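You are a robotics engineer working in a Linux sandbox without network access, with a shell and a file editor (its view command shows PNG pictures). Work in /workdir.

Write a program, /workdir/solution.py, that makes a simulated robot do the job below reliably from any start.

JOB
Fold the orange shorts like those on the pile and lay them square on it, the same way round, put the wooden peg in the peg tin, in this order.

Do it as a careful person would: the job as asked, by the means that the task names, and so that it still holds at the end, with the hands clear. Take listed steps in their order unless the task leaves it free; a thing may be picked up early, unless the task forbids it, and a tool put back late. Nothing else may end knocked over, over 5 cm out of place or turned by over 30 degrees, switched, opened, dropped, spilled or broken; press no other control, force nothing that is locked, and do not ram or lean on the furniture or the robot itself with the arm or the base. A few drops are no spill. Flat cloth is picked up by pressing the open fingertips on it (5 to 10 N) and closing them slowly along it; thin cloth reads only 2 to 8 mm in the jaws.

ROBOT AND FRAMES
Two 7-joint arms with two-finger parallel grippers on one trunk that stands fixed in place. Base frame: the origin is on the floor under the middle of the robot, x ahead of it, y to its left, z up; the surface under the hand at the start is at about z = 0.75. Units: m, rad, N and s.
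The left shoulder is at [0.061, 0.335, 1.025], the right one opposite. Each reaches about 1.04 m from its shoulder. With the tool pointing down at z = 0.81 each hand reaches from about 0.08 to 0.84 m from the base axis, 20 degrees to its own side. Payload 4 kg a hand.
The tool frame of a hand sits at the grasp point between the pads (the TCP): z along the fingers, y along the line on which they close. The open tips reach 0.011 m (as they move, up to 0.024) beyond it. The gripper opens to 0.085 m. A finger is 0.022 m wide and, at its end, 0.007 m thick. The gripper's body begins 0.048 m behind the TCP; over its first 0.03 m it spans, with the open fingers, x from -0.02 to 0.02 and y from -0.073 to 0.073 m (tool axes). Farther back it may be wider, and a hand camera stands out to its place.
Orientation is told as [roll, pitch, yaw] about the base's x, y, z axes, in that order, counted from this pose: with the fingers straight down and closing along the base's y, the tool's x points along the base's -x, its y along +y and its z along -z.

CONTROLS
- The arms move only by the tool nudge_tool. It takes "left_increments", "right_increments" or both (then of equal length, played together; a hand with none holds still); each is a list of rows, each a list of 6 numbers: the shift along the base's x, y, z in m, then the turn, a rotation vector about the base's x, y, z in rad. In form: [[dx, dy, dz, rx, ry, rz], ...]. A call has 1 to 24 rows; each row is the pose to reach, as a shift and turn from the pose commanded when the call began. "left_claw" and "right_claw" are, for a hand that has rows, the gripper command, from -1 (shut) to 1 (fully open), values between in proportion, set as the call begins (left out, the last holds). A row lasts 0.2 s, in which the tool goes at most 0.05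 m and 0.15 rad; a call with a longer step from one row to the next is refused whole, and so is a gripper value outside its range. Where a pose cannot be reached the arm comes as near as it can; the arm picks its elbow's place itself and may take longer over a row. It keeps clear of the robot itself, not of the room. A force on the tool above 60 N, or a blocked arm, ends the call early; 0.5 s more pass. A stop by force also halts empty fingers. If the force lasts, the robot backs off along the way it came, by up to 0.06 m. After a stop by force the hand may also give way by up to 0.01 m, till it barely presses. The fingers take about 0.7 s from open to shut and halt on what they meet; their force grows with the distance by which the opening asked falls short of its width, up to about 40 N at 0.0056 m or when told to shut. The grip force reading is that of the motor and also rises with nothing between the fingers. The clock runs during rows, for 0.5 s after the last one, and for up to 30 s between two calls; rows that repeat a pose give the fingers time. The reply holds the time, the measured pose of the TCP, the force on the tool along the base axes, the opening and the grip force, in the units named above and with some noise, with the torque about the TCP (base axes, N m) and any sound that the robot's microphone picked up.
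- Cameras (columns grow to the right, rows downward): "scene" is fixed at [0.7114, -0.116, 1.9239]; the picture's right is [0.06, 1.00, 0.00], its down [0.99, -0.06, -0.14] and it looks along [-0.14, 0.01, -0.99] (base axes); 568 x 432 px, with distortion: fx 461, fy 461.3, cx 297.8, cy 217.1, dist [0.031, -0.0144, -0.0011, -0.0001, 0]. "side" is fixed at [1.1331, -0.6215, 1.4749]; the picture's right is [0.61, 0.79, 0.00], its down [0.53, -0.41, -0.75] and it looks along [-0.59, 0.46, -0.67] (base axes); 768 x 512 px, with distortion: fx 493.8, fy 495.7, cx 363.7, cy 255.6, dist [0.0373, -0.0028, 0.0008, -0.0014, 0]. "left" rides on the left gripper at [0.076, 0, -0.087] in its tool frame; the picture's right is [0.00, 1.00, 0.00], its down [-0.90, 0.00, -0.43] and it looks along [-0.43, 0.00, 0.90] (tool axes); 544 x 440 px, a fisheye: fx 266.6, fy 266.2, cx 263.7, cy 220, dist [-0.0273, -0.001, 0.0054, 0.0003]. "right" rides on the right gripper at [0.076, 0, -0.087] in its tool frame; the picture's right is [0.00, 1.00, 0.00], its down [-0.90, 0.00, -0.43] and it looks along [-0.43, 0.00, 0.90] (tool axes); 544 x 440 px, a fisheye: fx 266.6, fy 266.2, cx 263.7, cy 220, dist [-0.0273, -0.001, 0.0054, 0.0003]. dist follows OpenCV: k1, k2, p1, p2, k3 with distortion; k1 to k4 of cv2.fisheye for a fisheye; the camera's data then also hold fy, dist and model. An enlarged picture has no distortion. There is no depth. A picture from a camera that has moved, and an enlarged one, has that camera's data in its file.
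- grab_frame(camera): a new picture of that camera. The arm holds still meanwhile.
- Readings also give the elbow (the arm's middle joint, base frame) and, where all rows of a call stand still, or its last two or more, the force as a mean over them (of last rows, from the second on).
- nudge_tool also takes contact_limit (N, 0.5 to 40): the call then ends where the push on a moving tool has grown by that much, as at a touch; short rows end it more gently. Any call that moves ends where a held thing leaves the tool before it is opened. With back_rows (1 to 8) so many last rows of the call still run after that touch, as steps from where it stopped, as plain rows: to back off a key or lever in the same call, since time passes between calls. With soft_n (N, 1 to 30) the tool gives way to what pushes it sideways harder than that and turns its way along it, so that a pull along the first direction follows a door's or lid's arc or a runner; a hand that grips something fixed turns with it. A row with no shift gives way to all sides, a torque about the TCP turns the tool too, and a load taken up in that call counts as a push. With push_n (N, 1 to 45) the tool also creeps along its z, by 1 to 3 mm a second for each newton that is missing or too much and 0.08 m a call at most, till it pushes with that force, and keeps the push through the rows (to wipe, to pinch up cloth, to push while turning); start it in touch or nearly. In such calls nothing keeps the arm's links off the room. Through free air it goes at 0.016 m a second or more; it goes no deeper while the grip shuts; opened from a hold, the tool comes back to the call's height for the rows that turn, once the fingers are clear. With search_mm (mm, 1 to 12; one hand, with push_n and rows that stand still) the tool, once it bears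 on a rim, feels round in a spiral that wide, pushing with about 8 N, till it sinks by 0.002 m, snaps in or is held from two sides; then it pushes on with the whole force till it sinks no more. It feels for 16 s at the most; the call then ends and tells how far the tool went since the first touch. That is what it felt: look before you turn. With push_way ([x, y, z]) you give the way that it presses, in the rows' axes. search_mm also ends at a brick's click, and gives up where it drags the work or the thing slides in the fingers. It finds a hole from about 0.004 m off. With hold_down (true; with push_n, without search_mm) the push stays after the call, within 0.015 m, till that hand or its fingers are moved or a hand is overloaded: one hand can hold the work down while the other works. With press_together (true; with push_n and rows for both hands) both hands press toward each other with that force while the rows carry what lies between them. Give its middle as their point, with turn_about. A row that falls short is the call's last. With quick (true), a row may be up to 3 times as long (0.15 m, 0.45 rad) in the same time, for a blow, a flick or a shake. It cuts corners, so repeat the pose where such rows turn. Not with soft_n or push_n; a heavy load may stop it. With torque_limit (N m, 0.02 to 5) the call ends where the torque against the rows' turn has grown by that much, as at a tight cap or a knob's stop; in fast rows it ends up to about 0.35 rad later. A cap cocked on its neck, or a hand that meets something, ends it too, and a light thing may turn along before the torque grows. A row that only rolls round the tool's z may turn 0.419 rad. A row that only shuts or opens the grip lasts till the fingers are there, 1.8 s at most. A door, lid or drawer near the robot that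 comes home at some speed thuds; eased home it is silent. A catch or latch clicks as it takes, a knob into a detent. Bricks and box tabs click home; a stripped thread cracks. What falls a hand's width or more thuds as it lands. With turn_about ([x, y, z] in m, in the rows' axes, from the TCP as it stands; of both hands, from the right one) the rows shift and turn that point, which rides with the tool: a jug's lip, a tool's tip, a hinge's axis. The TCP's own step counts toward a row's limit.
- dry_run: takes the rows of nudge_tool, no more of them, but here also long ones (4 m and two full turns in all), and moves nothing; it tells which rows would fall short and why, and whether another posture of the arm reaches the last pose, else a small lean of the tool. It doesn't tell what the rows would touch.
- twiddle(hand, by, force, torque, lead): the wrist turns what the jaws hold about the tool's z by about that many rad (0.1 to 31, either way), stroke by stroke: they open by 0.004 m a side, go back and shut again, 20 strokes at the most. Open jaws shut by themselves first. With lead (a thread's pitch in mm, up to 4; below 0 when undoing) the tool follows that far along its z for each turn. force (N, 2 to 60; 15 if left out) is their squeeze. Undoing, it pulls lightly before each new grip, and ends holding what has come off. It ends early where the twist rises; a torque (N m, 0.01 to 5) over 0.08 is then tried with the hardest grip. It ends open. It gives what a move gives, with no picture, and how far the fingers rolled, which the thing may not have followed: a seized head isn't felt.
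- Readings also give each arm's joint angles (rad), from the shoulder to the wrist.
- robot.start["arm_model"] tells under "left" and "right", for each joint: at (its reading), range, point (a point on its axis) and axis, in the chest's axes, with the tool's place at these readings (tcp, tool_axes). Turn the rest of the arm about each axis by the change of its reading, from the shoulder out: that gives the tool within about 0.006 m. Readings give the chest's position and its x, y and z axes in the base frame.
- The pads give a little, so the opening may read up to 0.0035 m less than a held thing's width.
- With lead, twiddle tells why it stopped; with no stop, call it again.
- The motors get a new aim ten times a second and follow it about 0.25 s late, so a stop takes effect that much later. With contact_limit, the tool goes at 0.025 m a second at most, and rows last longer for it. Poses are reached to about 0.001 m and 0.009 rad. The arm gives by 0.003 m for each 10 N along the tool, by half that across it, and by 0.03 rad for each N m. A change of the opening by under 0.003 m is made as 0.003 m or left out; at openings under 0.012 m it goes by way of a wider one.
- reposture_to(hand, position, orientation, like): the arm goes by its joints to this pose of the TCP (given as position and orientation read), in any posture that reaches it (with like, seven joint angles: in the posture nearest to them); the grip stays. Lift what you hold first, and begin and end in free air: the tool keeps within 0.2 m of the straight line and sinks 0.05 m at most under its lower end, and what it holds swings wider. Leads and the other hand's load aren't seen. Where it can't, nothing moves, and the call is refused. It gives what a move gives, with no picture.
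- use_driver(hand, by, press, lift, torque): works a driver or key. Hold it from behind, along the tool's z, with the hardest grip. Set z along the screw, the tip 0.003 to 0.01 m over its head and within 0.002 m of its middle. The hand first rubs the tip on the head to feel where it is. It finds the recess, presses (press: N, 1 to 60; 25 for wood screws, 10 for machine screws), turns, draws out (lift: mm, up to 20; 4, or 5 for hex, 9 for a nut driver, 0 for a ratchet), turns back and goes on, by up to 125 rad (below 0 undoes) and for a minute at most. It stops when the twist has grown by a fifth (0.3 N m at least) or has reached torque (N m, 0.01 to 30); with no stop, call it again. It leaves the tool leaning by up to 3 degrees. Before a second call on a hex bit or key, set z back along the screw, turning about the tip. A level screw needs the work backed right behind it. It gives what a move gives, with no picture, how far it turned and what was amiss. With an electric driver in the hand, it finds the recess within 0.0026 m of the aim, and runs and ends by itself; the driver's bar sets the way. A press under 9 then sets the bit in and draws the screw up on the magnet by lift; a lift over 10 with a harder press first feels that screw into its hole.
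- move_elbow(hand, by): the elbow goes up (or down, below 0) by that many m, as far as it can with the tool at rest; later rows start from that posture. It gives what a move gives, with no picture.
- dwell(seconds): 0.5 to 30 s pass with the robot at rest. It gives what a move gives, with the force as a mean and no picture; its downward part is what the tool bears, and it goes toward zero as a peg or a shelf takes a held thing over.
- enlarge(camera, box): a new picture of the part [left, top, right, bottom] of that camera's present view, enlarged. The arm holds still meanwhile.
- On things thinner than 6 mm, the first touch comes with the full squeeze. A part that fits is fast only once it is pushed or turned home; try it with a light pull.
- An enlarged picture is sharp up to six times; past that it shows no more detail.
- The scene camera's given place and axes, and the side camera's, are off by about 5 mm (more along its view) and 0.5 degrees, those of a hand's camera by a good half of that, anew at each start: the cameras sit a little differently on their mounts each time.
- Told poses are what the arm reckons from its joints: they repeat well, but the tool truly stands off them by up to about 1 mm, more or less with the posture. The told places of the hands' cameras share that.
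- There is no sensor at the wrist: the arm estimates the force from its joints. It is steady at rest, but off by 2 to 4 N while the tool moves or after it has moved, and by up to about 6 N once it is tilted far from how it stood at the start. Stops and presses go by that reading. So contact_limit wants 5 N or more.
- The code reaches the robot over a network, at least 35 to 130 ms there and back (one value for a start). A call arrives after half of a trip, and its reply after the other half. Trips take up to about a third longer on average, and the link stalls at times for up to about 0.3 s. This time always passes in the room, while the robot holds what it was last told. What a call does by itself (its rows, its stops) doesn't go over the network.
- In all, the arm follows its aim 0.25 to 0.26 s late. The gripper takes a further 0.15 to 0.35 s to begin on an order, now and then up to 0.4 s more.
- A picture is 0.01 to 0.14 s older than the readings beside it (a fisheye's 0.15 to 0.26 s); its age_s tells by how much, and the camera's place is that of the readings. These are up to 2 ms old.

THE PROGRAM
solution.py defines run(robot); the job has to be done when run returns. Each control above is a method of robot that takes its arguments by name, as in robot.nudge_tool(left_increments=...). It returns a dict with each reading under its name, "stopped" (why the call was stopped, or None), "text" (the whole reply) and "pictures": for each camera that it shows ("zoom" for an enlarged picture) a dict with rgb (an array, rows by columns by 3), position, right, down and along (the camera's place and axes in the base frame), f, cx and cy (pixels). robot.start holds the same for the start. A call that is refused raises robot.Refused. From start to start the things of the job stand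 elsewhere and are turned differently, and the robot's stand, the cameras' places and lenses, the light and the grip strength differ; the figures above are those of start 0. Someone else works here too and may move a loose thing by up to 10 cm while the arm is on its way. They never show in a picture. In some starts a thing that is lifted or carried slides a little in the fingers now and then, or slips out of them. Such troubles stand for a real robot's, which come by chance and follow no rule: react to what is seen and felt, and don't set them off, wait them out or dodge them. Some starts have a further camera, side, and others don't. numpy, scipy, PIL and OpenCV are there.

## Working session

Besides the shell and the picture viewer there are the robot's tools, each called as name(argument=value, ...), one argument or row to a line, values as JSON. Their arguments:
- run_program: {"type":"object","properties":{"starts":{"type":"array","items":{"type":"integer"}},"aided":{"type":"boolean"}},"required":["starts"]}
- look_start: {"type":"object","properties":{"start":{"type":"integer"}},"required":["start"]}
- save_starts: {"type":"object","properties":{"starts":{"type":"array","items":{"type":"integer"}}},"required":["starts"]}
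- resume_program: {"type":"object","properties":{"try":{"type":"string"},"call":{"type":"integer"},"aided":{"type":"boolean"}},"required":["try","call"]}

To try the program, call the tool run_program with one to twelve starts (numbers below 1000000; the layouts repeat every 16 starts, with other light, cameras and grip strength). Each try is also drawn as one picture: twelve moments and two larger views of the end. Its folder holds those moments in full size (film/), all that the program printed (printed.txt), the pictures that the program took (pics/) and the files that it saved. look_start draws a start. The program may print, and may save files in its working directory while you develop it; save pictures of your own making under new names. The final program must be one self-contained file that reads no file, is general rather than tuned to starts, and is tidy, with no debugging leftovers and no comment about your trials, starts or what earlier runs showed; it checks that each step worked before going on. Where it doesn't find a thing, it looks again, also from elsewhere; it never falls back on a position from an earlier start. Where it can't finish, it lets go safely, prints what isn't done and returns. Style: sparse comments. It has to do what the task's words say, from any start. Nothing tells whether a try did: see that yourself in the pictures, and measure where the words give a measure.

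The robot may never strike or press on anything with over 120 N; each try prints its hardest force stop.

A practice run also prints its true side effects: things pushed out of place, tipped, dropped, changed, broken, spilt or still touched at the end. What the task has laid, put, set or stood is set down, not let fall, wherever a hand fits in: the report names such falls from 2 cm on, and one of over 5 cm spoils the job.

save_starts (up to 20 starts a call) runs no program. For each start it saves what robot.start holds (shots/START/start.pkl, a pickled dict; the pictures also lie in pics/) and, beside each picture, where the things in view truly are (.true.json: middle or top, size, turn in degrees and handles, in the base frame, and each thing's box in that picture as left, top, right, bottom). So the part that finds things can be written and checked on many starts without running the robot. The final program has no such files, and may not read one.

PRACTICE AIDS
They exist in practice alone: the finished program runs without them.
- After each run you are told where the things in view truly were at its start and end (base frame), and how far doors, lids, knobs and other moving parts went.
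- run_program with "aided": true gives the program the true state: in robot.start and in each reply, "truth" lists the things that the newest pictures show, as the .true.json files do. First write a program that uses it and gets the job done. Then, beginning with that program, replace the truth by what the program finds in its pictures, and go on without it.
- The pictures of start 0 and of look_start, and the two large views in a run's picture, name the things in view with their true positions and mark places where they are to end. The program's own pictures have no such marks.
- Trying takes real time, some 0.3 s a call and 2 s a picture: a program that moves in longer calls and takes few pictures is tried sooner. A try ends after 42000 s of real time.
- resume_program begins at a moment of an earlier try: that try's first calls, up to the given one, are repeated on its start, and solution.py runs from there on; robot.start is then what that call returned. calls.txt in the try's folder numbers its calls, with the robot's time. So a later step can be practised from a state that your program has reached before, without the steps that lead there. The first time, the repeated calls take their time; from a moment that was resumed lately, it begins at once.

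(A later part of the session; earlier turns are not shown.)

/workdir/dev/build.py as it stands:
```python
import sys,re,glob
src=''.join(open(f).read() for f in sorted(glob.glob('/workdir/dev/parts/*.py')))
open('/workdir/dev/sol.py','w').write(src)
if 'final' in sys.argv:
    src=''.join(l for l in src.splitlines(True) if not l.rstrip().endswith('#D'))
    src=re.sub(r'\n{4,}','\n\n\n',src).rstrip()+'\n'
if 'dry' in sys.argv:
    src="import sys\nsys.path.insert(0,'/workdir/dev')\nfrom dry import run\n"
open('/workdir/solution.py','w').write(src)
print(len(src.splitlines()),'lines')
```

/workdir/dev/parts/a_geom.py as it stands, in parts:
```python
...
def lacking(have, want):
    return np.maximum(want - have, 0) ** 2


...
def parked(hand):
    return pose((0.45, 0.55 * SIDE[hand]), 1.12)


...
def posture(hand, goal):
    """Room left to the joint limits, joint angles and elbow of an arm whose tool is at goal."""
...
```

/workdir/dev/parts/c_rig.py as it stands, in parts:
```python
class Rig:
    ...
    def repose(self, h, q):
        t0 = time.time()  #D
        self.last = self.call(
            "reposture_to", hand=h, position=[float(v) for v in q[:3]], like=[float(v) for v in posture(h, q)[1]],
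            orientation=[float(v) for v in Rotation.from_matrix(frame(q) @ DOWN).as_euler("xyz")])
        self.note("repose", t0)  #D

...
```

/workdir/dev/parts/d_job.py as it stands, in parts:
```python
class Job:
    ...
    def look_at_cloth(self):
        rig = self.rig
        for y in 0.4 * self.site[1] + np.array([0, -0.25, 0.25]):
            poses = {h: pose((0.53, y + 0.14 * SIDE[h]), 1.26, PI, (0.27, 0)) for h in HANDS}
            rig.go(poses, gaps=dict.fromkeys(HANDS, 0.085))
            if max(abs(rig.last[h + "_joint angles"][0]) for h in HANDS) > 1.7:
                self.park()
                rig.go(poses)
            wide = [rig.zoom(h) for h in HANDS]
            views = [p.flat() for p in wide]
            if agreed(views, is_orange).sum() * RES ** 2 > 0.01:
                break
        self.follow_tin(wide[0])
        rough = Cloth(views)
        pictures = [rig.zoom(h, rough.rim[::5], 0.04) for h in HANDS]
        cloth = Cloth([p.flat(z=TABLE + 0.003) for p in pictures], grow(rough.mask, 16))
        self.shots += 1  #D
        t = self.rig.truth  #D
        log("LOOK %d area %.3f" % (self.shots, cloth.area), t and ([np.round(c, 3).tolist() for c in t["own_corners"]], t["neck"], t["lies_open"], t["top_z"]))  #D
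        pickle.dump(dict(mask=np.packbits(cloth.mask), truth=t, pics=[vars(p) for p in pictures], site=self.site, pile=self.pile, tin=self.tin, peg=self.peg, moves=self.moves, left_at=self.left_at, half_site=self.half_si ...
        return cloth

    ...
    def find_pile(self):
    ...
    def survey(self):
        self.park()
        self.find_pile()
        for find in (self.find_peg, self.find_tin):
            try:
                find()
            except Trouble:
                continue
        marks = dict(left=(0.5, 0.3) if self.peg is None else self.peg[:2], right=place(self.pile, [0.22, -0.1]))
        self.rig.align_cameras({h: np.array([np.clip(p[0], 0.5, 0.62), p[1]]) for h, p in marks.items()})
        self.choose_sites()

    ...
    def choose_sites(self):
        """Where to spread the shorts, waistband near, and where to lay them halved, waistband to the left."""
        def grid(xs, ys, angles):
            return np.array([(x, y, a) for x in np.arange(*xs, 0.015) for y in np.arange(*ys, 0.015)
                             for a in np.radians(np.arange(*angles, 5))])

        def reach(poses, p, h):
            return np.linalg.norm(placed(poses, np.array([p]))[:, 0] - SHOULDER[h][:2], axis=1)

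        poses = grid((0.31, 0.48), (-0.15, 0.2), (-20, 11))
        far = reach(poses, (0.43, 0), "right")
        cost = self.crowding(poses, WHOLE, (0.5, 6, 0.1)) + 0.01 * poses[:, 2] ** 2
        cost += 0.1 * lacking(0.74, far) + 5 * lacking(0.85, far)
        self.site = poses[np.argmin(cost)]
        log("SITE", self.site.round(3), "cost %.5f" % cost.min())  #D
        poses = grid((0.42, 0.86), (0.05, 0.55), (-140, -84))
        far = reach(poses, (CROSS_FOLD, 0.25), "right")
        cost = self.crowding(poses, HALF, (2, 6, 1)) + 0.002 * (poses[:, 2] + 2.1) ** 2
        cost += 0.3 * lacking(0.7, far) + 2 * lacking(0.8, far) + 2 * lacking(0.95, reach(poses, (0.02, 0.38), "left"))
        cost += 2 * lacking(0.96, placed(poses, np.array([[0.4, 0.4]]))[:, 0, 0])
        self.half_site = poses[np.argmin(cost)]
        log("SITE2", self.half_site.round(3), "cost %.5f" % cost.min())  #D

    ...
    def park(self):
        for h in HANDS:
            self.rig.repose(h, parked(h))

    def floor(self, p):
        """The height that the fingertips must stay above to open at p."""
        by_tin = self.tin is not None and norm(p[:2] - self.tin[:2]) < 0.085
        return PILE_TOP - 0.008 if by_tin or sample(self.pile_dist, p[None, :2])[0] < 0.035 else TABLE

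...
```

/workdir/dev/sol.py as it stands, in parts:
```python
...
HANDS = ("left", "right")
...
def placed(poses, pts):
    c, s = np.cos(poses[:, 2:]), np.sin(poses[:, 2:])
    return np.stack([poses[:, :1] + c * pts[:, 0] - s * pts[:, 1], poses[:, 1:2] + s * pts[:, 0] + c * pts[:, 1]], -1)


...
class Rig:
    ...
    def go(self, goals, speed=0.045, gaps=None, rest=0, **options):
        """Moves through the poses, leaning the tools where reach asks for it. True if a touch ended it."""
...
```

```bash
cd /workdir; for s in 1 2 6 7 11 12; do echo == $s; grep -n -E "SHORT|reach|stopped" runs/014_start$s/dry.txt | cut -c1-330; done; echo; cut -c1-175 runs/014_start2/dry.txt
```

```text
== 1
== 2
== 6
== 7
== 11
== 12

survey repose t7.0 l 0.45 0.55 1.12 3.15 0.00 -0.00 | -0.7 0.3 -0.3 1.2 0.1 1.6 0.4 r 0.46 -0.28 1.10 6.28 -0.00 -0.00 | -0.7 0.5 -1.3 1.4 0.5 1.6 2.5
survey repose t13.9 l 0.45 0.55 1.12 3.14 0.00 -0.00 | -0.7 0.3 -0.3 1.2 0.1 1.6 0.4 r 0.45 -0.55 1.12 3.14 -0.00 -0.00 | -0.8 0.4 -0.4 1.2 0.1 1.6 0.4
survey n5 t15.5 l 0.45 0.55 1.12 3.14 0.00 -0.00 | -0.7 0.3 -0.3 1.2 0.1 1.6 0.4 r 0.40 -0.35 1.21 3.14 0.10 -0.00 | -0.6 0.0 -0.5 1.3 0.0 1.7 0.0
survey n5 t17.9 l 0.40 0.35 1.21 3.14 0.10 0.00 | -0.5 0.0 -0.5 1.3 0.0 1.7 0.1 r 0.45 -0.55 1.12 3.15 0.00 0.00 | -0.7 0.3 -0.3 1.2 0.1 1.6 0.4
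survey n1 t19.5 l 0.40 0.35 1.21 3.14 0.10 0.00 | -0.5 0.0 -0.5 1.3 0.0 1.7 0.1 r 0.45 -0.55 1.12 3.14 -0.00 0.00 | -0.7 0.3 -0.3 1.2 0.1 1.6 0.4
survey n11 t22.4 l 0.51 0.41 1.16 1.88 0.03 -0.10 | -0.6 0.4 -0.6 1.1 0.1 1.7 1.3 r 0.50 -0.32 1.15 1.71 0.01 -0.10 | -0.1 0.3 -0.2 1.1 0.2 1.7 -1.6
survey n20 t27.1 l 0.51 0.28 1.15 4.48 0.02 0.09 | 0.1 0.3 -0.2 1.1 0.2 1.7 -1.5 r 0.48 -0.45 1.16 4.32 0.04 0.09 | -0.7 0.4 -0.6 1.1 0.1 1.7 1.3
look_at_c n10 t31.0 l 0.53 0.14 1.26 3.14 0.27 -0.00 | 0.2 0.4 -0.4 0.7 0.3 1.8 -0.5 r 0.53 -0.14 1.26 3.14 0.27 -0.00 | 0.2 0.4 -0.5 0.7 0.4 1.8 -0.5
spread n17 t36.2 l 0.45 0.55 1.12 3.14 -0.00 -0.00 | -0.7 0.3 -0.2 1.2 0.1 1.6 0.5 r 0.67 -0.34 0.86 2.32 -0.00 0.00 | -0.2 0.9 -0.3 1.1 0.2 1.2 -0.9
spread n2 t37.2 l 0.45 0.55 1.12 3.14 -0.00 0.00 | -0.7 0.3 -0.2 1.2 0.1 1.6 0.5 r 0.67 -0.34 0.86 2.32 -0.00 0.00 | -0.2 0.9 -0.3 1.1 0.2 1.2 -0.9
spread n1 t38.0 l 0.45 0.55 1.12 3.14 -0.00 0.00 | -0.7 0.3 -0.2 1.2 0.1 1.6 0.5 r 0.67 -0.35 0.86 2.32 -0.00 0.00 | -0.2 0.9 -0.3 1.1 0.2 1.2 -0.9
spread n2 t39.5 l 0.45 0.55 1.12 3.14 -0.00 0.00 | -0.7 0.3 -0.2 1.2 0.1 1.6 0.5 r 0.67 -0.34 0.86 2.32 -0.00 -0.00 | -0.2 0.9 -0.3 1.1 0.3 1.2 -1.0
lay_strip n24 t44.9 l 0.45 0.55 1.12 3.14 -0.00 -0.00 | -0.7 0.3 -0.2 1.2 0.1 1.6 0.5 r 0.52 0.04 1.47 3.81 0.76 0.60 | 0.4 0.3 -0.6 0.5 0.4 1.4 -0.1
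lay_strip n12 t47.9 l 0.45 0.55 1.12 3.14 -0.00 -0.00 | -0.7 0.3 -0.2 1.2 0.1 1.6 0.5 r 0.80 -0.08 1.17 3.47 0.61 0.25 | 0.2 0.8 -0.5 0.5 0.4 1.2 -0.1
lay_strip n13 t51.1 l 0.45 0.55 1.12 3.14 -0.00 -0.00 | -0.7 0.3 -0.2 1.2 0.1 1.6 0.5 r 0.80 -0.48 0.86 2.94 0.17 -0.03 | -0.3 1.2 -0.3 0.5 0.3 1.3 -0.1
lay_strip n1 t52.4 l 0.45 0.55 1.12 3.14 -0.00 0.00 | -0.7 0.3 -0.2 1.2 0.1 1.6 0.5 r 0.80 -0.48 0.86 2.95 0.17 -0.04 | -0.3 1.2 -0.4 0.5 0.4 1.3 -0.1
lay_strip n5 t53.9 l 0.45 0.55 1.12 3.14 -0.00 -0.00 | -0.7 0.3 -0.2 1.2 0.1 1.6 0.5 r 0.79 -0.48 0.91 2.95 0.24 -0.05 | -0.3 1.0 -0.4 0.6 0.4 1.2 -0.1
look_at_c n13 t57.3 l 0.53 0.14 1.26 3.15 0.27 0.01 | 0.3 0.4 -0.4 0.7 0.3 1.8 -0.5 r 0.53 -0.14 1.26 3.14 0.27 0.00 | 0.2 0.4 -0.5 0.7 0.4 1.8 -0.5
spread n17 t61.8 l 0.45 0.55 1.12 3.14 0.00 -0.00 | -0.7 0.3 -0.3 1.2 0.1 1.6 0.5 r 0.80 -0.07 0.86 3.62 0.22 0.11 | 0.2 1.2 -0.5 0.4 0.4 1.3 0.1
spread n2 t62.8 l 0.45 0.55 1.12 3.14 0.00 -0.00 | -0.7 0.3 -0.3 1.2 0.1 1.6 0.5 r 0.80 -0.07 0.86 3.61 0.22 0.12 | 0.2 1.2 -0.5 0.4 0.4 1.3 0.0
spread n1 t63.6 l 0.45 0.55 1.12 3.14 0.00 -0.00 | -0.7 0.3 -0.3 1.2 0.1 1.6 0.5 r 0.80 -0.07 0.86 3.62 0.22 0.11 | 0.2 1.2 -0.5 0.4 0.4 1.3 0.1
spread n2 t65.0 l 0.45 0.55 1.12 3.14 0.00 -0.00 | -0.7 0.3 -0.3 1.2 0.1 1.6 0.5 r 0.80 -0.07 0.86 3.61 0.22 0.11 | 0.2 1.2 -0.5 0.4 0.4 1.3 0.0
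lay_strip n20 t69.6 l 0.45 0.55 1.12 3.14 0.00 -0.00 | -0.7 0.3 -0.3 1.2 0.1 1.6 0.5 r 0.52 0.04 1.47 3.83 0.75 0.60 | 0.4 0.3 -0.6 0.5 0.4 1.4 -0.1
lay_strip n12 t72.6 l 0.45 0.55 1.12 3.14 0.00 -0.00 | -0.7 0.3 -0.3 1.2 0.1 1.6 0.5 r 0.80 -0.08 1.17 3.46 0.61 0.24 | 0.2 0.8 -0.5 0.5 0.4 1.2 -0.1
lay_strip n13 t76.0 l 0.45 0.55 1.12 3.14 0.00 -0.00 | -0.7 0.3 -0.3 1.2 0.1 1.6 0.5 r 0.80 -0.48 0.86 2.94 0.17 -0.04 | -0.3 1.2 -0.4 0.5 0.4 1.3 -0.1
lay_strip n1 t77.3 l 0.45 0.55 1.12 3.14 0.00 -0.00 | -0.7 0.3 -0.3 1.2 0.1 1.6 0.5 r 0.80 -0.48 0.86 2.94 0.17 -0.04 | -0.3 1.2 -0.4 0.5 0.4 1.3 -0.1
lay_strip n5 t79.0 l 0.45 0.55 1.12 3.14 0.00 -0.00 | -0.7 0.3 -0.3 1.2 0.1 1.6 0.5 r 0.79 -0.48 0.91 2.94 0.24 -0.05 | -0.3 1.1 -0.4 0.6 0.4 1.2 -0.1
look_at_c n13 t83.1 l 0.53 0.14 1.26 3.14 0.27 -0.00 | 0.2 0.4 -0.4 0.7 0.3 1.8 -0.5 r 0.53 -0.14 1.26 3.14 0.27 -0.01 | 0.2 0.4 -0.5 0.7 0.4 1.8 -0.5
lay_by_en n15 t87.8 l 0.78 0.12 0.86 2.86 0.15 -0.04 | 0.2 1.2 -0.4 0.4 0.4 1.4 -0.1 r 0.78 -0.43 0.86 3.43 0.10 0.03 | -0.3 1.2 -0.5 0.5 0.4 1.4 0.3
lay_by_en n1 t88.7 l 0.78 0.12 0.86 2.86 0.15 -0.04 | 0.2 1.2 -0.4 0.4 0.4 1.4 -0.1 r 0.78 -0.43 0.86 3.43 0.09 0.03 | -0.2 1.2 -0.5 0.4 0.4 1.5 0.3
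lay_by_en n1 t89.5 l 0.78 0.12 0.86 2.85 0.15 -0.04 | 0.2 1.2 -0.4 0.4 0.4 1.4 -0.1 r 0.78 -0.43 0.86 3.43 0.09 0.03 | -0.2 1.2 -0.5 0.4 0.4 1.5 0.3
lay_by_en n2 t91.0 l 0.78 0.12 0.86 2.86 0.14 -0.04 | 0.2 1.2 -0.4 0.3 0.4 1.4 -0.1 r 0.78 -0.43 0.86 3.43 0.10 0.02 | -0.3 1.2 -0.5 0.5 0.4 1.4 0.3
lay_by_en n14 t95.1 l 0.68 0.27 1.33 2.85 0.66 -0.06 | -0.1 0.4 -0.5 0.6 0.3 1.5 0.1 r 0.68 -0.27 1.33 3.42 0.65 0.06 | -0.1 0.4 -0.6 0.6 0.4 1.5 0.1
lay_by_en n4 t97.3 l 0.68 0.31 1.33 2.86 0.66 -0.06 | -0.2 0.4 -0.5 0.6 0.3 1.5 0.1 r 0.68 -0.31 1.33 3.43 0.66 0.07 | -0.2 0.4 -0.6 0.6 0.3 1.5 0.1
lay_by_en n6 t99.1 l 0.46 0.27 1.24 2.85 0.07 -0.00 | -0.2 0.3 -0.5 1.0 0.2 1.9 0.0 r 0.46 -0.27 1.24 3.43 0.06 0.01 | -0.3 0.3 -0.6 1.0 0.2 1.9 -0.0
lay_by_en n21 t104.1 l 0.90 0.27 0.86 2.85 0.47 -0.04 | -0.0 1.2 -0.4 0.5 0.4 1.0 0.1 r 0.90 -0.27 0.86 3.43 0.47 0.03 | -0.0 1.2 -0.5 0.5 0.5 1.0 0.1
lay_by_en n1 t105.4 l 0.90 0.27 0.86 2.86 0.48 -0.03 | -0.0 1.2 -0.4 0.6 0.4 0.9 0.1 r 0.90 -0.27 0.86 3.43 0.48 0.03 | -0.0 1.2 -0.5 0.5 0.5 1.0 0.1
lay_by_en n5 t107.1 l 0.88 0.27 0.89 2.85 0.48 -0.04 | -0.0 1.1 -0.4 0.7 0.4 0.9 0.1 r 0.88 -0.27 0.89 3.42 0.48 0.03 | -0.1 1.1 -0.5 0.7 0.5 0.9 0.0
look_at_c n12 t111.1 l 0.53 0.14 1.26 3.14 0.27 -0.00 | 0.3 0.4 -0.4 0.7 0.3 1.8 -0.5 r 0.53 -0.14 1.26 3.14 0.27 0.00 | 0.2 0.4 -0.5 0.7 0.4 1.8 -0.5
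lay_by_en n15 t115.8 l 0.90 0.23 0.86 2.97 0.44 -0.07 | 0.0 1.3 -0.4 0.4 0.4 1.1 -0.0 r 0.51 -0.12 0.86 3.47 -0.00 -0.00 | 0.1 0.7 -0.5 1.6 0.4 1.0 -0.4
lay_by_en n1 t116.5 l 0.90 0.23 0.86 2.97 0.44 -0.07 | 0.0 1.3 -0.4 0.4 0.4 1.1 -0.0 r 0.51 -0.13 0.86 3.47 -0.00 0.00 | 0.1 0.7 -0.5 1.6 0.4 1.0 -0.4
lay_by_en n1 t117.3 l 0.90 0.23 0.86 2.97 0.45 -0.08 | 0.0 1.3 -0.4 0.4 0.4 1.0 -0.0 r 0.51 -0.12 0.86 3.46 0.01 0.01 | 0.1 0.7 -0.5 1.6 0.4 1.0 -0.4
lay_by_en n2 t118.8 l 0.90 0.23 0.86 2.97 0.44 -0.07 | 0.0 1.3 -0.4 0.4 0.4 1.1 -0.0 r 0.51 -0.12 0.86 3.47 -0.00 -0.00 | 0.1 0.7 -0.5 1.6 0.4 1.0 -0.4
lay_by_en n18 t123.2 l 0.68 0.26 1.33 3.80 0.66 -0.07 | -0.0 0.4 -0.4 0.6 0.2 1.5 -0.9 r 0.68 -0.26 1.33 4.29 0.66 0.07 | -0.2 0.5 -0.8 0.6 0.5 1.5 0.9
lay_by_en n5 t124.9 l 0.68 0.33 1.33 3.80 0.65 -0.07 | -0.2 0.4 -0.4 0.6 0.1 1.5 -0.7 r 0.68 -0.33 1.33 4.30 0.66 0.07 | -0.3 0.5 -0.8 0.6 0.4 1.5 1.0
lay_by_en n6 t126.7 l 0.46 0.29 1.24 3.80 0.07 -0.00 | -0.1 0.2 -0.4 1.0 0.1 1.9 -0.8 r 0.46 -0.29 1.24 4.29 0.07 0.00 | -0.4 0.3 -0.8 1.0 0.2 1.9 0.8
lay_by_en n21 t131.5 l 0.90 0.29 0.86 3.80 0.47 -0.02 | -0.0 1.2 -0.3 0.5 0.3 1.0 -0.8 r 0.90 -0.29 0.86 4.30 0.47 0.03 | -0.1 1.2 -0.6 0.5 0.7 1.0 0.9
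lay_by_en n1 t132.8 l 0.90 0.29 0.86 3.80 0.48 -0.03 | -0.0 1.2 -0.3 0.6 0.3 0.9 -0.8 r 0.90 -0.29 0.86 4.29 0.48 0.02 | -0.1 1.2 -0.6 0.5 0.7 1.0 0.9
lay_by_en n5 t134.6 l 0.88 0.29 0.89 3.81 0.49 -0.03 | -0.0 1.1 -0.3 0.7 0.3 0.9 -0.8 r 0.88 -0.29 0.89 4.30 0.48 0.03 | -0.1 1.1 -0.6 0.7 0.7 0.9 0.9
look_at_c n12 t138.3 l 0.53 0.14 1.26 3.14 0.27 0.00 | 0.2 0.4 -0.5 0.7 0.3 1.8 -0.5 r 0.53 -0.14 1.26 3.14 0.27 0.00 | 0.2 0.4 -0.5 0.7 0.3 1.8 -0.5
lay_by_wa n19 t143.8 l 0.49 0.18 0.86 1.58 -0.00 0.00 | -0.1 0.7 -0.7 1.7 0.5 0.9 0.8 r 0.49 -0.18 0.86 4.71 0.00 -0.00 | -0.1 0.7 -0.7 1.7 0.5 0.9 0.8
lay_by_wa n1 t144.5 l 0.49 0.18 0.86 1.57 -0.00 0.00 | -0.1 0.7 -0.7 1.7 0.5 0.9 0.8 r 0.49 -0.18 0.86 4.71 0.00 -0.00 | -0.1 0.7 -0.7 1.7 0.5 0.9 0.8
lay_by_wa n1 t145.3 l 0.49 0.18 0.86 1.57 0.01 -0.01 | -0.1 0.7 -0.7 1.8 0.5 0.9 0.8 r 0.49 -0.18 0.86 4.71 0.00 -0.00 | -0.1 0.7 -0.7 1.7 0.5 0.9 0.8
lay_by_wa n2 t146.8 l 0.49 0.18 0.86 1.58 -0.00 -0.00 | -0.1 0.7 -0.7 1.7 0.5 0.9 0.8 r 0.49 -0.18 0.86 4.72 -0.01 0.00 | -0.1 0.7 -0.7 1.7 0.5 0.9 0.8
lay_by_wa n14 t150.4 l 0.68 0.18 1.30 1.56 0.58 -0.14 | 0.0 0.5 -0.7 0.6 0.5 1.5 1.2 r 0.68 -0.18 1.30 4.71 0.58 0.14 | 0.0 0.5 -0.8 0.6 0.5 1.5 1.2
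lay_by_wa n4 t152.6 l 0.82 0.18 1.27 1.57 0.82 -0.17 | -0.0 0.7 -0.7 0.6 0.6 1.1 1.2 r 0.82 -0.18 1.27 4.71 0.82 0.16 | 0.0 0.7 -0.7 0.6 0.6 1.1 1.2
lay_by_wa n23 t158.7 l 0.34 0.18 0.86 1.57 0.19 -0.00 | 0.1 0.3 -0.6 2.3 0.7 0.5 0.3 r 0.34 -0.18 0.86 4.71 0.20 0.01 | 0.1 0.3 -0.7 2.3 0.7 0.5 0.2
lay_by_wa n1 t160.0 l 0.34 0.18 0.86 1.57 0.20 0.01 | 0.1 0.3 -0.6 2.3 0.7 0.5 0.3 r 0.34 -0.18 0.86 4.71 0.20 -0.00 | 0.1 0.3 -0.7 2.3 0.7 0.5 0.2
lay_by_wa n5 t161.6 l 0.33 0.18 0.90 1.57 0.20 -0.00 | -0.0 0.2 -0.8 2.3 0.4 0.6 0.5 r 0.32 -0.18 0.90 4.71 0.21 -0.00 | -0.1 0.2 -0.8 2.3 0.5 0.6 0.5
look_at_c n12 t164.6 l 0.53 0.14 1.26 3.14 0.27 0.00 | 0.2 0.4 -0.6 0.7 0.4 1.8 -0.5 r 0.53 -0.14 1.26 3.14 0.27 0.01 | 0.2 0.4 -0.6 0.7 0.4 1.8 -0.6
halve n14 t168.4 l 0.32 0.01 0.86 3.15 0.20 0.00 | 0.7 0.5 -0.5 2.0 0.6 0.7 -1.6 r 0.67 -0.00 0.86 3.14 0.00 -0.00 | 0.4 1.2 -0.5 0.5 0.5 1.5 -0.6
halve n1 t169.2 l 0.32 0.01 0.86 3.14 0.20 -0.00 | 0.7 0.5 -0.5 2.0 0.6 0.7 -1.6 r 0.67 0.00 0.86 3.14 0.00 -0.00 | 0.4 1.2 -0.5 0.5 0.5 1.5 -0.6
halve n1 t170.0 l 0.32 0.01 0.86 3.14 0.20 -0.00 | 0.6 0.5 -0.5 2.0 0.6 0.7 -1.6 r 0.67 0.00 0.86 3.14 0.00 -0.00 | 0.4 1.2 -0.5 0.5 0.5 1.5 -0.6
halve n2 t171.8 l 0.32 0.01 0.86 3.14 0.20 -0.00 | 0.6 0.5 -0.5 2.0 0.6 0.7 -1.6 r 0.67 -0.00 0.86 3.14 -0.01 -0.00 | 0.4 1.2 -0.5 0.5 0.5 1.5 -0.6
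lay_half n18 t176.1 l 0.56 0.15 1.12 2.22 0.01 -0.01 | 0.0 0.6 -0.8 0.9 0.5 1.8 0.3 r 0.76 -0.14 1.12 2.22 0.41 0.11 | 0.2 0.8 -0.4 0.5 0.4 1.4 -1.3
lay_half n10 t179.4 l 0.73 0.18 1.07 1.15 0.23 -0.05 | 0.0 0.9 -0.9 0.6 0.8 1.6 1.5 r 0.58 -0.14 1.07 1.14 -0.00 -0.00 | 0.2 0.6 -0.3 0.9 0.2 1.6 -2.5
lay_half n17 t184.1 l 0.49 0.29 0.86 1.15 0.46 -0.22 | -0.8 0.7 -1.0 2.3 1.6 0.3 0.5 r 0.34 -0.03 0.86 1.51 0.45 -0.21 | 1.7 0.6 0.7 2.0 0.3 0.6 -2.9
lay_half n1 t185.4 l 0.50 0.29 0.86 1.14 0.45 -0.21 | -0.8 0.7 -1.0 2.3 1.6 0.3 0.5 r 0.34 -0.03 0.86 1.51 0.45 -0.22 | 1.7 0.6 0.7 2.0 0.2 0.6 -2.9
lay_half n6 t188.1 l 0.44 0.32 0.89 1.14 0.44 -0.22 | -1.2 0.6 -1.3 2.4 1.2 0.3 0.9 r 0.29 0.00 0.89 1.51 0.45 -0.22 | 1.9 0.6 0.8 1.9 0.1 0.8 -2.9
look_at_c n15 t192.5 l 0.53 0.14 1.26 3.14 0.27 0.00 | 0.1 0.5 -0.9 0.7 0.6 1.9 -0.6 r 0.53 -0.14 1.26 3.14 0.27 0.00 | 0.8 0.4 0.6 0.8 -0.2 1.8 -0.3
lay_on_pi n10 t196.1 l 0.45 0.55 1.12 3.15 0.00 0.00 | -1.1 0.5 -1.0 1.2 0.4 1.6 0.2 r 0.37 -0.48 1.15 3.15 0.10 0.00 | 0.5 -0.0 1.0 1.5 -0.0 1.5 0.5
lay_on_pi n16 t200.2 l 0.38 0.05 0.86 2.62 0.08 -0.05 | 0.2 0.6 -0.8 1.9 0.7 0.8 -0.8 r 0.57 -0.06 0.86 2.62 0.00 0.00 | 0.8 0.9 0.7 1.3 -0.5 1.2 -0.6
lay_on_pi n1 t201.8 l 0.38 0.05 0.86 2.62 0.08 -0.05 | 0.2 0.6 -0.8 1.9 0.7 0.8 -0.8 r 0.58 -0.06 0.86 2.61 -0.00 -0.00 | 0.8 0.9 0.7 1.3 -0.5 1.2 -0.7
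lay_on_pi n1 t202.5 l 0.38 0.05 0.86 2.62 0.08 -0.05 | 0.2 0.6 -0.8 1.9 0.7 0.8 -0.8 r 0.58 -0.06 0.86 2.62 -0.00 0.00 | 0.8 0.9 0.7 1.3 -0.5 1.2 -0.6
lay_on_pi n2 t204.1 l 0.38 0.05 0.86 2.62 0.09 -0.05 | 0.2 0.6 -0.8 1.9 0.7 0.8 -0.8 r 0.58 -0.06 0.86 2.62 0.00 -0.00 | 0.8 0.9 0.7 1.3 -0.5 1.2 -0.7
lay_on_pi n11 t207.7 l 0.42 0.10 1.10 2.10 0.10 -0.17 | -0.4 0.4 -1.3 1.5 0.4 1.3 0.1 r 0.54 -0.10 1.10 2.11 -0.10 0.17 | 0.7 0.6 0.7 1.0 -0.6 1.8 -1.1
lay_on_pi n11 t210.8 l 0.54 -0.32 1.10 1.59 0.29 -0.59 | 0.6 1.0 -1.0 0.6 0.9 1.2 0.4 r 0.54 -0.54 1.10 1.58 -0.01 0.20 | -0.2 0.7 0.9 0.9 -0.7 1.9 -0.8
lay_on_pi n17 t215.8 l 0.29 -0.32 0.86 1.59 0.29 -0.41 | 0.9 0.9 -0.7 1.4 1.2 0.8 -0.6 r 0.29 -0.55 0.86 1.59 0.50 0.21 | -0.8 0.4 0.6 2.3 -1.1 0.9 0.7
lay_on_pi n1 t217.9 l 0.29 -0.32 0.86 1.58 0.29 -0.40 | 0.9 0.9 -0.7 1.4 1.2 0.8 -0.5 r 0.29 -0.55 0.86 1.58 0.50 0.21 | -0.8 0.4 0.6 2.3 -1.1 0.9 0.7
lay_on_pi n6 t219.8 l 0.23 -0.30 0.93 1.58 0.08 -0.62 | 0.7 0.8 -0.9 1.6 1.1 0.6 -0.6 r 0.23 -0.56 0.93 1.59 0.50 0.21 | -0.9 0.2 0.7 2.3 -0.7 1.1 0.5
lay_on_pi n20 t224.4 l 0.45 0.55 1.12 3.14 0.00 -0.01 | -1.2 0.7 -1.5 1.2 0.7 1.8 -0.1 r 0.37 -0.48 1.15 3.14 0.10 -0.00 | -0.3 0.0 0.2 1.5 -0.0 1.5 0.5
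put_peg n8 t226.7 l 0.26 0.30 1.00 3.14 0.10 0.01 | -1.8 0.4 -2.3 2.2 0.4 1.2 -0.7 r 0.45 -0.55 1.12 3.14 -0.00 0.00 | -0.4 0.3 0.2 1.2 -0.1 1.6 0.6
put_peg n5 t229.3 l 0.46 0.35 1.05 3.14 0.10 -0.01 | -1.0 0.4 -1.3 1.6 0.4 1.3 -0.4 r 0.45 -0.55 1.12 3.14 -0.00 -0.00 | -0.4 0.3 0.2 1.2 -0.1 1.6 0.6
take_peg n8 t232.3 l 0.52 0.35 0.86 2.37 0.00 0.00 | -0.7 0.9 -1.1 1.7 0.9 1.2 0.0 r 0.45 -0.55 1.12 3.14 -0.00 -0.00 | -0.4 0.3 0.2 1.2 -0.1 1.6 0.6
take_peg n1 t233.1 l 0.52 0.34 0.86 2.37 -0.00 -0.00 | -0.7 0.9 -1.1 1.7 0.9 1.2 0.0 r 0.45 -0.55 1.12 3.14 -0.00 -0.00 | -0.4 0.3 0.2 1.2 -0.1 1.6 0.6
take_peg n1 t234.3 l 0.52 0.34 0.86 2.37 -0.00 -0.00 | -0.7 0.9 -1.1 1.7 0.9 1.2 0.0 r 0.45 -0.55 1.12 3.14 -0.00 -0.00 | -0.4 0.3 0.2 1.2 -0.1 1.6 0.6
set_peg n9 t236.9 l 0.32 0.30 0.86 2.16 0.01 0.00 | -0.8 0.7 -1.4 2.3 0.9 0.9 -0.2 r 0.45 -0.55 1.12 3.14 -0.00 -0.00 | -0.4 0.3 0.2 1.2 -0.1 1.6 0.6
set_peg n1 t237.7 l 0.32 0.29 0.86 2.15 -0.00 0.00 | -0.8 0.7 -1.4 2.3 0.9 0.9 -0.2 r 0.45 -0.55 1.12 3.14 -0.00 -0.00 | -0.4 0.3 0.2 1.2 -0.1 1.6 0.6
set_peg n1 t238.9 l 0.32 0.30 0.86 2.15 -0.00 -0.01 | -0.8 0.7 -1.4 2.3 0.9 0.9 -0.1 r 0.45 -0.55 1.12 3.14 -0.00 -0.00 | -0.4 0.3 0.2 1.2 -0.1 1.6 0.6
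set_peg n2 t240.1 l 0.32 0.30 0.86 2.15 -0.00 0.00 | -0.8 0.7 -1.4 2.3 0.9 0.9 -0.1 r 0.45 -0.55 1.12 3.14 -0.00 -0.00 | -0.4 0.3 0.2 1.2 -0.1 1.6 0.6
set_peg n8 t242.2 l 0.26 0.29 1.01 3.14 0.10 0.00 | -1.7 0.5 -2.4 2.2 0.4 1.2 -0.8 r 0.45 -0.55 1.12 3.14 -0.00 -0.00 | -0.4 0.3 0.2 1.2 -0.1 1.6 0.6
```

```bash
cd /workdir && python3 - <<'E'
def sub(f,a,b):
    s=open(f).read(); assert a in s,(f,a); open(f,'w').write(s.replace(a,b,1))
D='dev/parts/d_job.py'
sub(D,'''            rig.go(poses, gaps=dict.fromkeys(HANDS, 0.085))
            if max(abs(rig.last[h + "_joint angles"][0]) for h in HANDS) > 1.7:
                self.park()
                rig.go(poses)
''','''            rig.go(poses, gaps=dict.fromkeys(HANDS, 0.085))
            if self.unwind():
                rig.go(poses)
''')
sub(D,'''    def floor(self, p):''','''    def unwind(self):
        """Brings an arm whose shoulder has wound itself round back to its usual posture."""
        wound = [h for h in HANDS if np.abs(self.rig.last[h + "_joint angles"])[[0, 2]].max() > 1.5]
        for h in wound:
            self.rig.repose(h, parked(h))
        return wound

    def floor(self, p):''')
sub(D,'''        self.find_pile()
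        grips = self.ridge_grips''','''        self.find_pile()
        self.unwind()
        grips = self.ridge_grips''')
sub(D,'''        cost += 2 * lacking(0.96, placed(poses, np.array([[0.4, 0.4]]))[:, 0, 0])
''','''        xs = placed(poses, np.array([[0.4, 0.4], [0.44, 0.05]]))[..., 0]
        cost += 2 * lacking(0.96, xs[:, 0]) + 0.05 * lacking(xs[:, 1], 0.42)
''')
E
python3 dev/build.py; python3 dev/fake2.py 2 5 | cut -c1-200
```

```text
1252 lines
2 clock 185 cpu 5 SITE [ 0.31 -0.    0.  ] cost 0.00011 | SITE2 [ 0.6    0.26  -2.094] cost 0.00000 | strip | strip | ends | ends | waist | halve | pile
5 clock 188 cpu 5 SITE [0.31 0.12 0.  ] cost 0.00066 | SITE2 [ 0.585  0.395 -2.094] cost 0.00002 | strip | strip | ends | ends | waist | halve | pile
```

run_program(
  starts=[12,13,14,15,16,17,18,19,20,21,22,23],
  aided=true,
)

```text
start 12: the program ran to its end; ended at 456 s after 222 calls; force stops 0; side effects: none; picture: runs/015_start12/film.png
truly, at the start (base frame, m): orange walking shorts middle [0.797, -0.472, 0.778], its own corners (two of the hem, then the upper outer ends) [[0.832, -0.498, 0.751], [0.832, -0.405, 0.751], [0.847, -0.392, 0.794], [0.859, -0.52, 0.76]], the middle of its top edge [0.813, -0.39, 0.801], 22% lying open; wooden peg middle [0.495, 0.282, 0.755], turned -28.0 degrees; peg tin top [0.353, 0.233, 0.754], turned -104.0 degrees; peg tin middle [0.353, 0.233, 0.765], turned -104.0 degrees; folded shorts middle [0.483, -0.467, 0.774], turned -89.0 degrees; folded shorts middle [0.464, -0.481, 0.758], turned -92.0 degrees
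truly, at the end (base frame, m): orange walking shorts middle [0.724, -0.074, 0.758], its own corners (two of the hem, then the upper outer ends) [[0.892, 0.23, 0.755], [0.886, -0.342, 0.76], [0.533, -0.275, 0.754], [0.499, 0.083, 0.755]], the middle of its top edge [0.512, -0.101, 0.761], 70% lying open; wooden peg middle [0.353, 0.233, 0.759], turned -105.0 degrees; peg tin top [0.353, 0.233, 0.754], turned -104.0 degrees; peg tin middle [0.353, 0.233, 0.765], turned -104.0 degrees; folded shorts middle [0.483, -0.467, 0.774], turned -89.0 degrees; folded shorts middle [0.464, -0.481, 0.758], turned -92.0 degrees
Not done: the shorts are not folded on the pile: they would not lie flat.

start 13: the program ran to its end; ended at 465 s after 226 calls; force stops 0; side effects: none; picture: runs/015_start13/film.png
truly, at the start (base frame, m): orange walking shorts middle [0.753, -0.376, 0.778], its own corners (two of the hem, then the upper outer ends) [[0.791, -0.398, 0.751], [0.781, -0.305, 0.751], [0.795, -0.291, 0.794], [0.82, -0.418, 0.76]], the middle of its top edge [0.761, -0.293, 0.801], 22% lying open; wooden peg middle [0.446, 0.311, 0.755], turned -61.0 degrees; peg tin top [0.316, 0.369, 0.754], turned -88.0 degrees; folded shorts middle [0.429, -0.438, 0.774], turned -85.0 degrees; folded shorts middle [0.412, -0.45, 0.758], turned -87.0 degrees; peg tin middle [0.316, 0.369, 0.765], turned -88.0 degrees
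truly, at the end (base frame, m): orange walking shorts middle [0.819, 0.002, 0.765], its own corners (two of the hem, then the upper outer ends) [[0.714, -0.224, 0.764], [0.764, -0.12, 0.752], [0.754, 0.21, 0.761], [0.779, 0.185, 0.753]], the middle of its top edge [0.924, 0.227, 0.762], 42% lying open; wooden peg middle [0.314, 0.369, 0.759], turned 94.0 degrees; peg tin top [0.316, 0.369, 0.754], turned -88.0 degrees; peg tin middle [0.316, 0.369, 0.765], turned -88.0 degrees; folded shorts middle [0.429, -0.438, 0.774], turned -85.0 degrees; folded shorts middle [0.412, -0.45, 0.758], turned -87.0 degrees
Not done: the shorts are not folded on the pile: they would not lie flat.

start 14: the program ran to its end; ended at 407 s after 217 calls; force stops 0; side effects: none; picture: runs/015_start14/film.png
truly, at the start (base frame, m): orange walking shorts middle [0.759, -0.374, 0.778], its own corners (two of the hem, then the upper outer ends) [[0.796, -0.397, 0.751], [0.789, -0.304, 0.751], [0.803, -0.291, 0.794], [0.824, -0.418, 0.76]], the middle of its top edge [0.769, -0.291, 0.801], 22% lying open; wooden peg middle [0.491, 0.356, 0.755], turned -163.0 degrees; peg tin top [0.312, 0.376, 0.754], turned -109.0 degrees; folded shorts middle [0.431, -0.447, 0.774], turned -88.0 degrees; folded shorts middle [0.412, -0.461, 0.758], turned -91.0 degrees; peg tin middle [0.312, 0.376, 0.765], turned -109.0 degrees
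truly, at the end (base frame, m): orange walking shorts middle [0.826, 0.22, 0.769], its own corners (two of the hem, then the upper outer ends) [[0.779, 0.337, 0.754], [0.763, 0.015, 0.751], [0.755, -0.01, 0.756], [0.865, 0.188, 0.752]], the middle of its top edge [0.804, 0.106, 0.753], 28% lying open; wooden peg middle [0.313, 0.375, 0.759], turned -110.0 degrees; peg tin top [0.312, 0.376, 0.754], turned -109.0 degrees; peg tin middle [0.312, 0.376, 0.765], turned -109.0 degrees; folded shorts middle [0.432, -0.45, 0.774], turned -85.0 degrees; folded shorts middle [0.417, -0.463, 0.758], turned -85.0 degrees
Not done: the shorts are not folded on the pile: they would not lie flat.

start 15: the program ran to its end; ended at 449 s after 227 calls; force stops 0; side effects: none; picture: runs/015_start15/film.png
truly, at the start (base frame, m): orange walking shorts middle [0.735, -0.488, 0.778], its own corners (two of the hem, then the upper outer ends) [[0.772, -0.511, 0.751], [0.765, -0.418, 0.751], [0.779, -0.405, 0.794], [0.8, -0.532, 0.76]], the middle of its top edge [0.745, -0.405, 0.801], 22% lying open; wooden peg middle [0.507, 0.272, 0.755], turned 44.0 degrees; peg tin top [0.335, 0.301, 0.754], turned -85.0 degrees; folded shorts middle [0.437, -0.475, 0.774], turned -88.0 degrees; peg tin middle [0.335, 0.301, 0.765], turned -85.0 degrees; folded shorts middle [0.418, -0.489, 0.758], turned -91.0 degrees
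truly, at the end (base frame, m): orange walking shorts middle [0.465, -0.393, 0.788], its own corners (two of the hem, then the upper outer ends) [[0.559, -0.258, 0.755], [0.49, -0.605, 0.784], [0.575, -0.499, 0.794], [0.62, -0.29, 0.751]], the middle of its top edge [0.567, -0.446, 0.809], 40% lying open; wooden peg middle [0.333, 0.298, 0.759], turned -86.0 degrees; peg tin top [0.335, 0.301, 0.754], turned -85.0 degrees; peg tin middle [0.335, 0.301, 0.765], turned -85.0 degrees; folded shorts middle [0.433, -0.474, 0.774], turned -89.0 degrees; folded shorts middle [0.418, -0.489, 0.758], turned -91.0 degrees
Not done: the shorts are not folded on the pile: they would not lie flat.

start 16: the program ran to its end; ended at 455 s after 224 calls; force stops 0; side effects: none; picture: runs/015_start16/film.png
truly, at the start (base frame, m): orange walking shorts middle [0.82, -0.479, 0.778], its own corners (two of the hem, then the upper outer ends) [[0.859, -0.497, 0.751], [0.842, -0.406, 0.751], [0.854, -0.391, 0.794], [0.89, -0.514, 0.76]], the middle of its top edge [0.82, -0.395, 0.801], 22% lying open; wooden peg middle [0.573, 0.29, 0.755], turned 28.0 degrees; peg tin top [0.43, 0.338, 0.754], turned 90.0 degrees; folded shorts middle [0.483, -0.472, 0.774], turned -93.0 degrees; folded shorts middle [0.463, -0.481, 0.758], turned -95.0 degrees; peg tin middle [0.43, 0.338, 0.765], turned 90.0 degrees
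truly, at the end (base frame, m): orange walking shorts middle [0.731, 0.0, 0.757], its own corners (two of the hem, then the upper outer ends) [[0.881, 0.279, 0.751], [0.885, -0.329, 0.768], [0.507, -0.167, 0.755], [0.556, 0.208, 0.752]], the middle of its top edge [0.519, 0.025, 0.753], 68% lying open; wooden peg middle [0.43, 0.336, 0.759], turned 91.0 degrees; peg tin top [0.43, 0.338, 0.754], turned 90.0 degrees; peg tin middle [0.43, 0.338, 0.765], turned 90.0 degrees; folded shorts middle [0.489, -0.468, 0.774], turned -90.0 degrees; folded shorts middle [0.47, -0.482, 0.758], turned -92.0 degrees
Not done: the shorts are not folded on the pile: they would not lie flat.

start 17: the program ran to its end; ended at 449 s after 221 calls; force stops 0; side effects: none; picture: runs/015_start17/film.png
truly, at the start (base frame, m): orange walking shorts middle [0.473, 0.053, 0.782], its own corners (two of the hem, then the upper outer ends) [[0.418, 0.074, 0.751], [0.435, -0.055, 0.751], [0.553, -0.067, 0.752], [0.569, 0.084, 0.753]], the middle of its top edge [0.498, -0.024, 0.752], 18% lying open; wooden peg middle [0.506, 0.394, 0.755], turned 15.0 degrees; peg tin top [0.344, 0.449, 0.754], turned -73.0 degrees; peg tin middle [0.344, 0.449, 0.765], turned -73.0 degrees
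truly, at the end (base frame, m): orange walking shorts middle [0.805, 0.186, 0.76], its own corners (two of the hem, then the upper outer ends) [[0.877, -0.127, 0.752], [0.512, 0.115, 0.759], [0.843, 0.452, 0.759], [0.733, 0.284, 0.755]], the middle of its top edge [0.893, 0.392, 0.765], 53% lying open; wooden peg middle [0.345, 0.448, 0.759], turned 106.0 degrees; peg tin top [0.344, 0.449, 0.754], turned -73.0 degrees; peg tin middle [0.344, 0.449, 0.765], turned -73.0 degrees; folded shorts middle [0.492, -0.346, 0.774], turned -70.0 degrees; folded shorts middle [0.473, -0.352, 0.758], turned -73.0 degrees
Not done: the shorts are not folded on the pile: they would not lie flat.

start 18: the program ran to its end; ended at 450 s after 224 calls; force stops 0; side effects: none; picture: runs/015_start18/film.png
truly, at the start (base frame, m): orange walking shorts middle [0.754, -0.431, 0.778], its own corners (two of the hem, then the upper outer ends) [[0.79, -0.455, 0.751], [0.785, -0.362, 0.751], [0.8, -0.349, 0.794], [0.818, -0.476, 0.76]], the middle of its top edge [0.766, -0.349, 0.801], 22% lying open; wooden peg middle [0.521, 0.345, 0.755], turned -44.0 degrees; peg tin top [0.323, 0.295, 0.754], turned -57.0 degrees; peg tin middle [0.323, 0.295, 0.765], turned -57.0 degrees; folded shorts middle [0.422, -0.451, 0.774], turned -89.0 degrees; folded shorts middle [0.404, -0.466, 0.758], turned -91.0 degrees
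truly, at the end (base frame, m): orange walking shorts middle [0.794, -0.029, 0.757], its own corners (two of the hem, then the upper outer ends) [[0.747, -0.184, 0.763], [0.569, -0.007, 0.759], [0.921, 0.256, 0.759], [0.631, 0.043, 0.762]], the middle of its top edge [0.773, 0.149, 0.764], 52% lying open; wooden peg middle [0.321, 0.296, 0.759], turned -58.0 degrees; peg tin top [0.323, 0.295, 0.754], turned -57.0 degrees; peg tin middle [0.323, 0.295, 0.765], turned -57.0 degrees; folded shorts middle [0.422, -0.451, 0.774], turned -89.0 degrees; folded shorts middle [0.404, -0.466, 0.758], turned -91.0 degrees
Not done: the shorts are not folded on the pile: they would not lie flat.

start 19: the program ran to its end; ended at 472 s after 232 calls; force stops 0; side effects: none; picture: runs/015_start19/film.png
truly, at the start (base frame, m): orange walking shorts middle [0.755, -0.339, 0.778], its own corners (two of the hem, then the upper outer ends) [[0.794, -0.356, 0.751], [0.775, -0.265, 0.751], [0.787, -0.25, 0.794], [0.825, -0.373, 0.76]], the middle of its top edge [0.753, -0.255, 0.801], 22% lying open; wooden peg middle [0.512, 0.465, 0.755], turned -6.0 degrees; peg tin top [0.322, 0.396, 0.754], turned -94.0 degrees; folded shorts middle [0.424, -0.332, 0.774], turned -90.0 degrees; folded shorts middle [0.404, -0.345, 0.758], turned -93.0 degrees; peg tin middle [0.322, 0.396, 0.765], turned -94.0 degrees
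truly, at the end (base frame, m): orange walking shorts middle [0.768, -0.101, 0.765], its own corners (two of the hem, then the upper outer ends) [[0.59, -0.05, 0.761], [0.774, -0.462, 0.773], [0.888, -0.063, 0.751], [0.684, 0.141, 0.754]], the middle of its top edge [0.82, 0.037, 0.762], 43% lying open; wooden peg middle [0.323, 0.391, 0.759], turned 85.0 degrees; peg tin top [0.322, 0.396, 0.754], turned -94.0 degrees; peg tin middle [0.322, 0.396, 0.765], turned -94.0 degrees; folded shorts middle [0.424, -0.332, 0.774], turned -90.0 degrees; folded shorts middle [0.404, -0.345, 0.758], turned -93.0 degrees
Not done: the shorts are not folded on the pile: they would not lie flat.

start 20: the program ran to its end; ended at 289 s after 149 calls; force stops 0; side effects: none; picture: runs/015_start20/film.png
truly, at the start (base frame, m): orange walking shorts middle [0.537, 0.026, 0.782], its own corners (two of the hem, then the upper outer ends) [[0.592, 0.006, 0.751], [0.575, 0.135, 0.751], [0.457, 0.147, 0.752], [0.441, -0.004, 0.753]], the middle of its top edge [0.512, 0.103, 0.752], 18% lying open; wooden peg middle [0.572, 0.423, 0.755], turned -163.0 degrees; peg tin top [0.39, 0.439, 0.754], turned -64.0 degrees; peg tin middle [0.39, 0.439, 0.765], turned -64.0 degrees; folded shorts middle [0.535, -0.295, 0.774], turned -91.0 degrees; folded shorts middle [0.515, -0.308, 0.758], turned -93.0 degrees
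truly, at the end (base frame, m): orange walking shorts middle [0.525, -0.28, 0.796], its own corners (two of the hem, then the upper outer ends) [[0.562, -0.424, 0.784], [0.597, -0.425, 0.786], [0.686, -0.316, 0.787], [0.677, -0.326, 0.803]], the middle of its top edge [0.673, -0.152, 0.809], 30% lying open; wooden peg middle [0.39, 0.439, 0.759], turned 117.0 degrees; peg tin top [0.39, 0.439, 0.754], turned -64.0 degrees; peg tin middle [0.39, 0.439, 0.765], turned -64.0 degrees; folded shorts middle [0.535, -0.295, 0.774], turned -91.0 degrees

start 21: the program ran to its end; ended at 437 s after 217 calls; force stops 0; side effects: none; picture: runs/015_start21/film.png
truly, at the start (base frame, m): orange walking shorts middle [0.757, -0.33, 0.778], its own corners (two of the hem, then the upper outer ends) [[0.79, -0.357, 0.751], [0.794, -0.264, 0.751], [0.81, -0.252, 0.794], [0.816, -0.381, 0.76]], the middle of its top edge [0.776, -0.249, 0.801], 22% lying open; wooden peg middle [0.541, 0.503, 0.755], turned -130.0 degrees; peg tin top [0.299, 0.424, 0.754], turned -113.0 degrees; peg tin middle [0.299, 0.424, 0.765], turned -113.0 degrees; folded shorts middle [0.428, -0.333, 0.774], turned -91.0 degrees; folded shorts middle [0.409, -0.345, 0.758], turned -94.0 degrees
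truly, at the end (base frame, m): orange walking shorts middle [0.52, 0.119, 0.756], its own corners (two of the hem, then the upper outer ends) [[0.751, 0.311, 0.766], [0.748, -0.041, 0.759], [0.305, -0.069, 0.753], [0.311, 0.296, 0.751]], the middle of its top edge [0.292, 0.122, 0.756], 74% lying open; wooden peg middle [0.297, 0.423, 0.759], turned -113.0 degrees; peg tin top [0.299, 0.424, 0.754], turned -113.0 degrees; peg tin middle [0.299, 0.424, 0.765], turned -113.0 degrees; folded shorts middle [0.428, -0.333, 0.774], turned -91.0 degrees; folded shorts middle [0.409, -0.345, 0.758], turned -94.0 degrees
Not done: the shorts are not folded on the pile: they would not lie flat.

start 22: the program ran to its end; ended at 485 s after 233 calls; force stops 0; side effects: none; picture: runs/015_start22/film.png
truly, at the start (base frame, m): orange walking shorts middle [0.537, -0.124, 0.782], its own corners (two of the hem, then the upper outer ends) [[0.592, -0.144, 0.751], [0.575, -0.015, 0.751], [0.457, -0.003, 0.752], [0.441, -0.154, 0.753]], the middle of its top edge [0.512, -0.047, 0.752], 18% lying open; wooden peg middle [0.587, 0.269, 0.755], turned -84.0 degrees; peg tin top [0.45, 0.227, 0.754], turned -80.0 degrees; peg tin middle [0.45, 0.227, 0.765], turned -80.0 degrees
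truly, at the end (base frame, m): orange walking shorts middle [0.762, -0.035, 0.757], its own corners (two of the hem, then the upper outer ends) [[0.824, 0.283, 0.763], [0.923, -0.384, 0.756], [0.521, -0.166, 0.76], [0.632, 0.202, 0.759]], the middle of its top edge [0.565, 0.022, 0.754], 67% lying open; wooden peg middle [0.449, 0.227, 0.759], turned -81.0 degrees; peg tin top [0.45, 0.227, 0.754], turned -80.0 degrees; peg tin middle [0.45, 0.227, 0.765], turned -80.0 degrees; folded shorts middle [0.533, -0.496, 0.774], turned -75.0 degrees; folded shorts middle [0.518, -0.504, 0.758], turned -78.0 degrees
Not done: the shorts are not folded on the pile: they would not lie flat.

start 23: the program ran to its end; ended at 491 s after 228 calls; force stops 0; side effects: none; picture: runs/015_start23/film.png
truly, at the start (base frame, m): orange walking shorts middle [0.523, 0.103, 0.782], its own corners (two of the hem, then the upper outer ends) [[0.468, 0.124, 0.751], [0.485, -0.005, 0.751], [0.603, -0.017, 0.752], [0.619, 0.134, 0.753]], the middle of its top edge [0.548, 0.026, 0.752], 18% lying open; wooden peg middle [0.578, 0.468, 0.755], turned 113.0 degrees; peg tin top [0.415, 0.381, 0.754], turned -104.0 degrees; peg tin middle [0.415, 0.381, 0.765], turned -104.0 degrees
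truly, at the end (base frame, m): orange walking shorts middle [0.596, 0.164, 0.765], its own corners (two of the hem, then the upper outer ends) [[0.648, 0.009, 0.763], [0.563, -0.04, 0.752], [0.733, 0.338, 0.77], [0.675, 0.329, 0.768]], the middle of its top edge [0.56, 0.427, 0.756], 42% lying open; wooden peg middle [0.415, 0.38, 0.759], turned -105.0 degrees; peg tin top [0.415, 0.381, 0.754], turned -104.0 degrees; peg tin middle [0.415, 0.381, 0.765], turned -104.0 degrees
Not done: the shorts are not folded on the pile: they would not lie flat.
```

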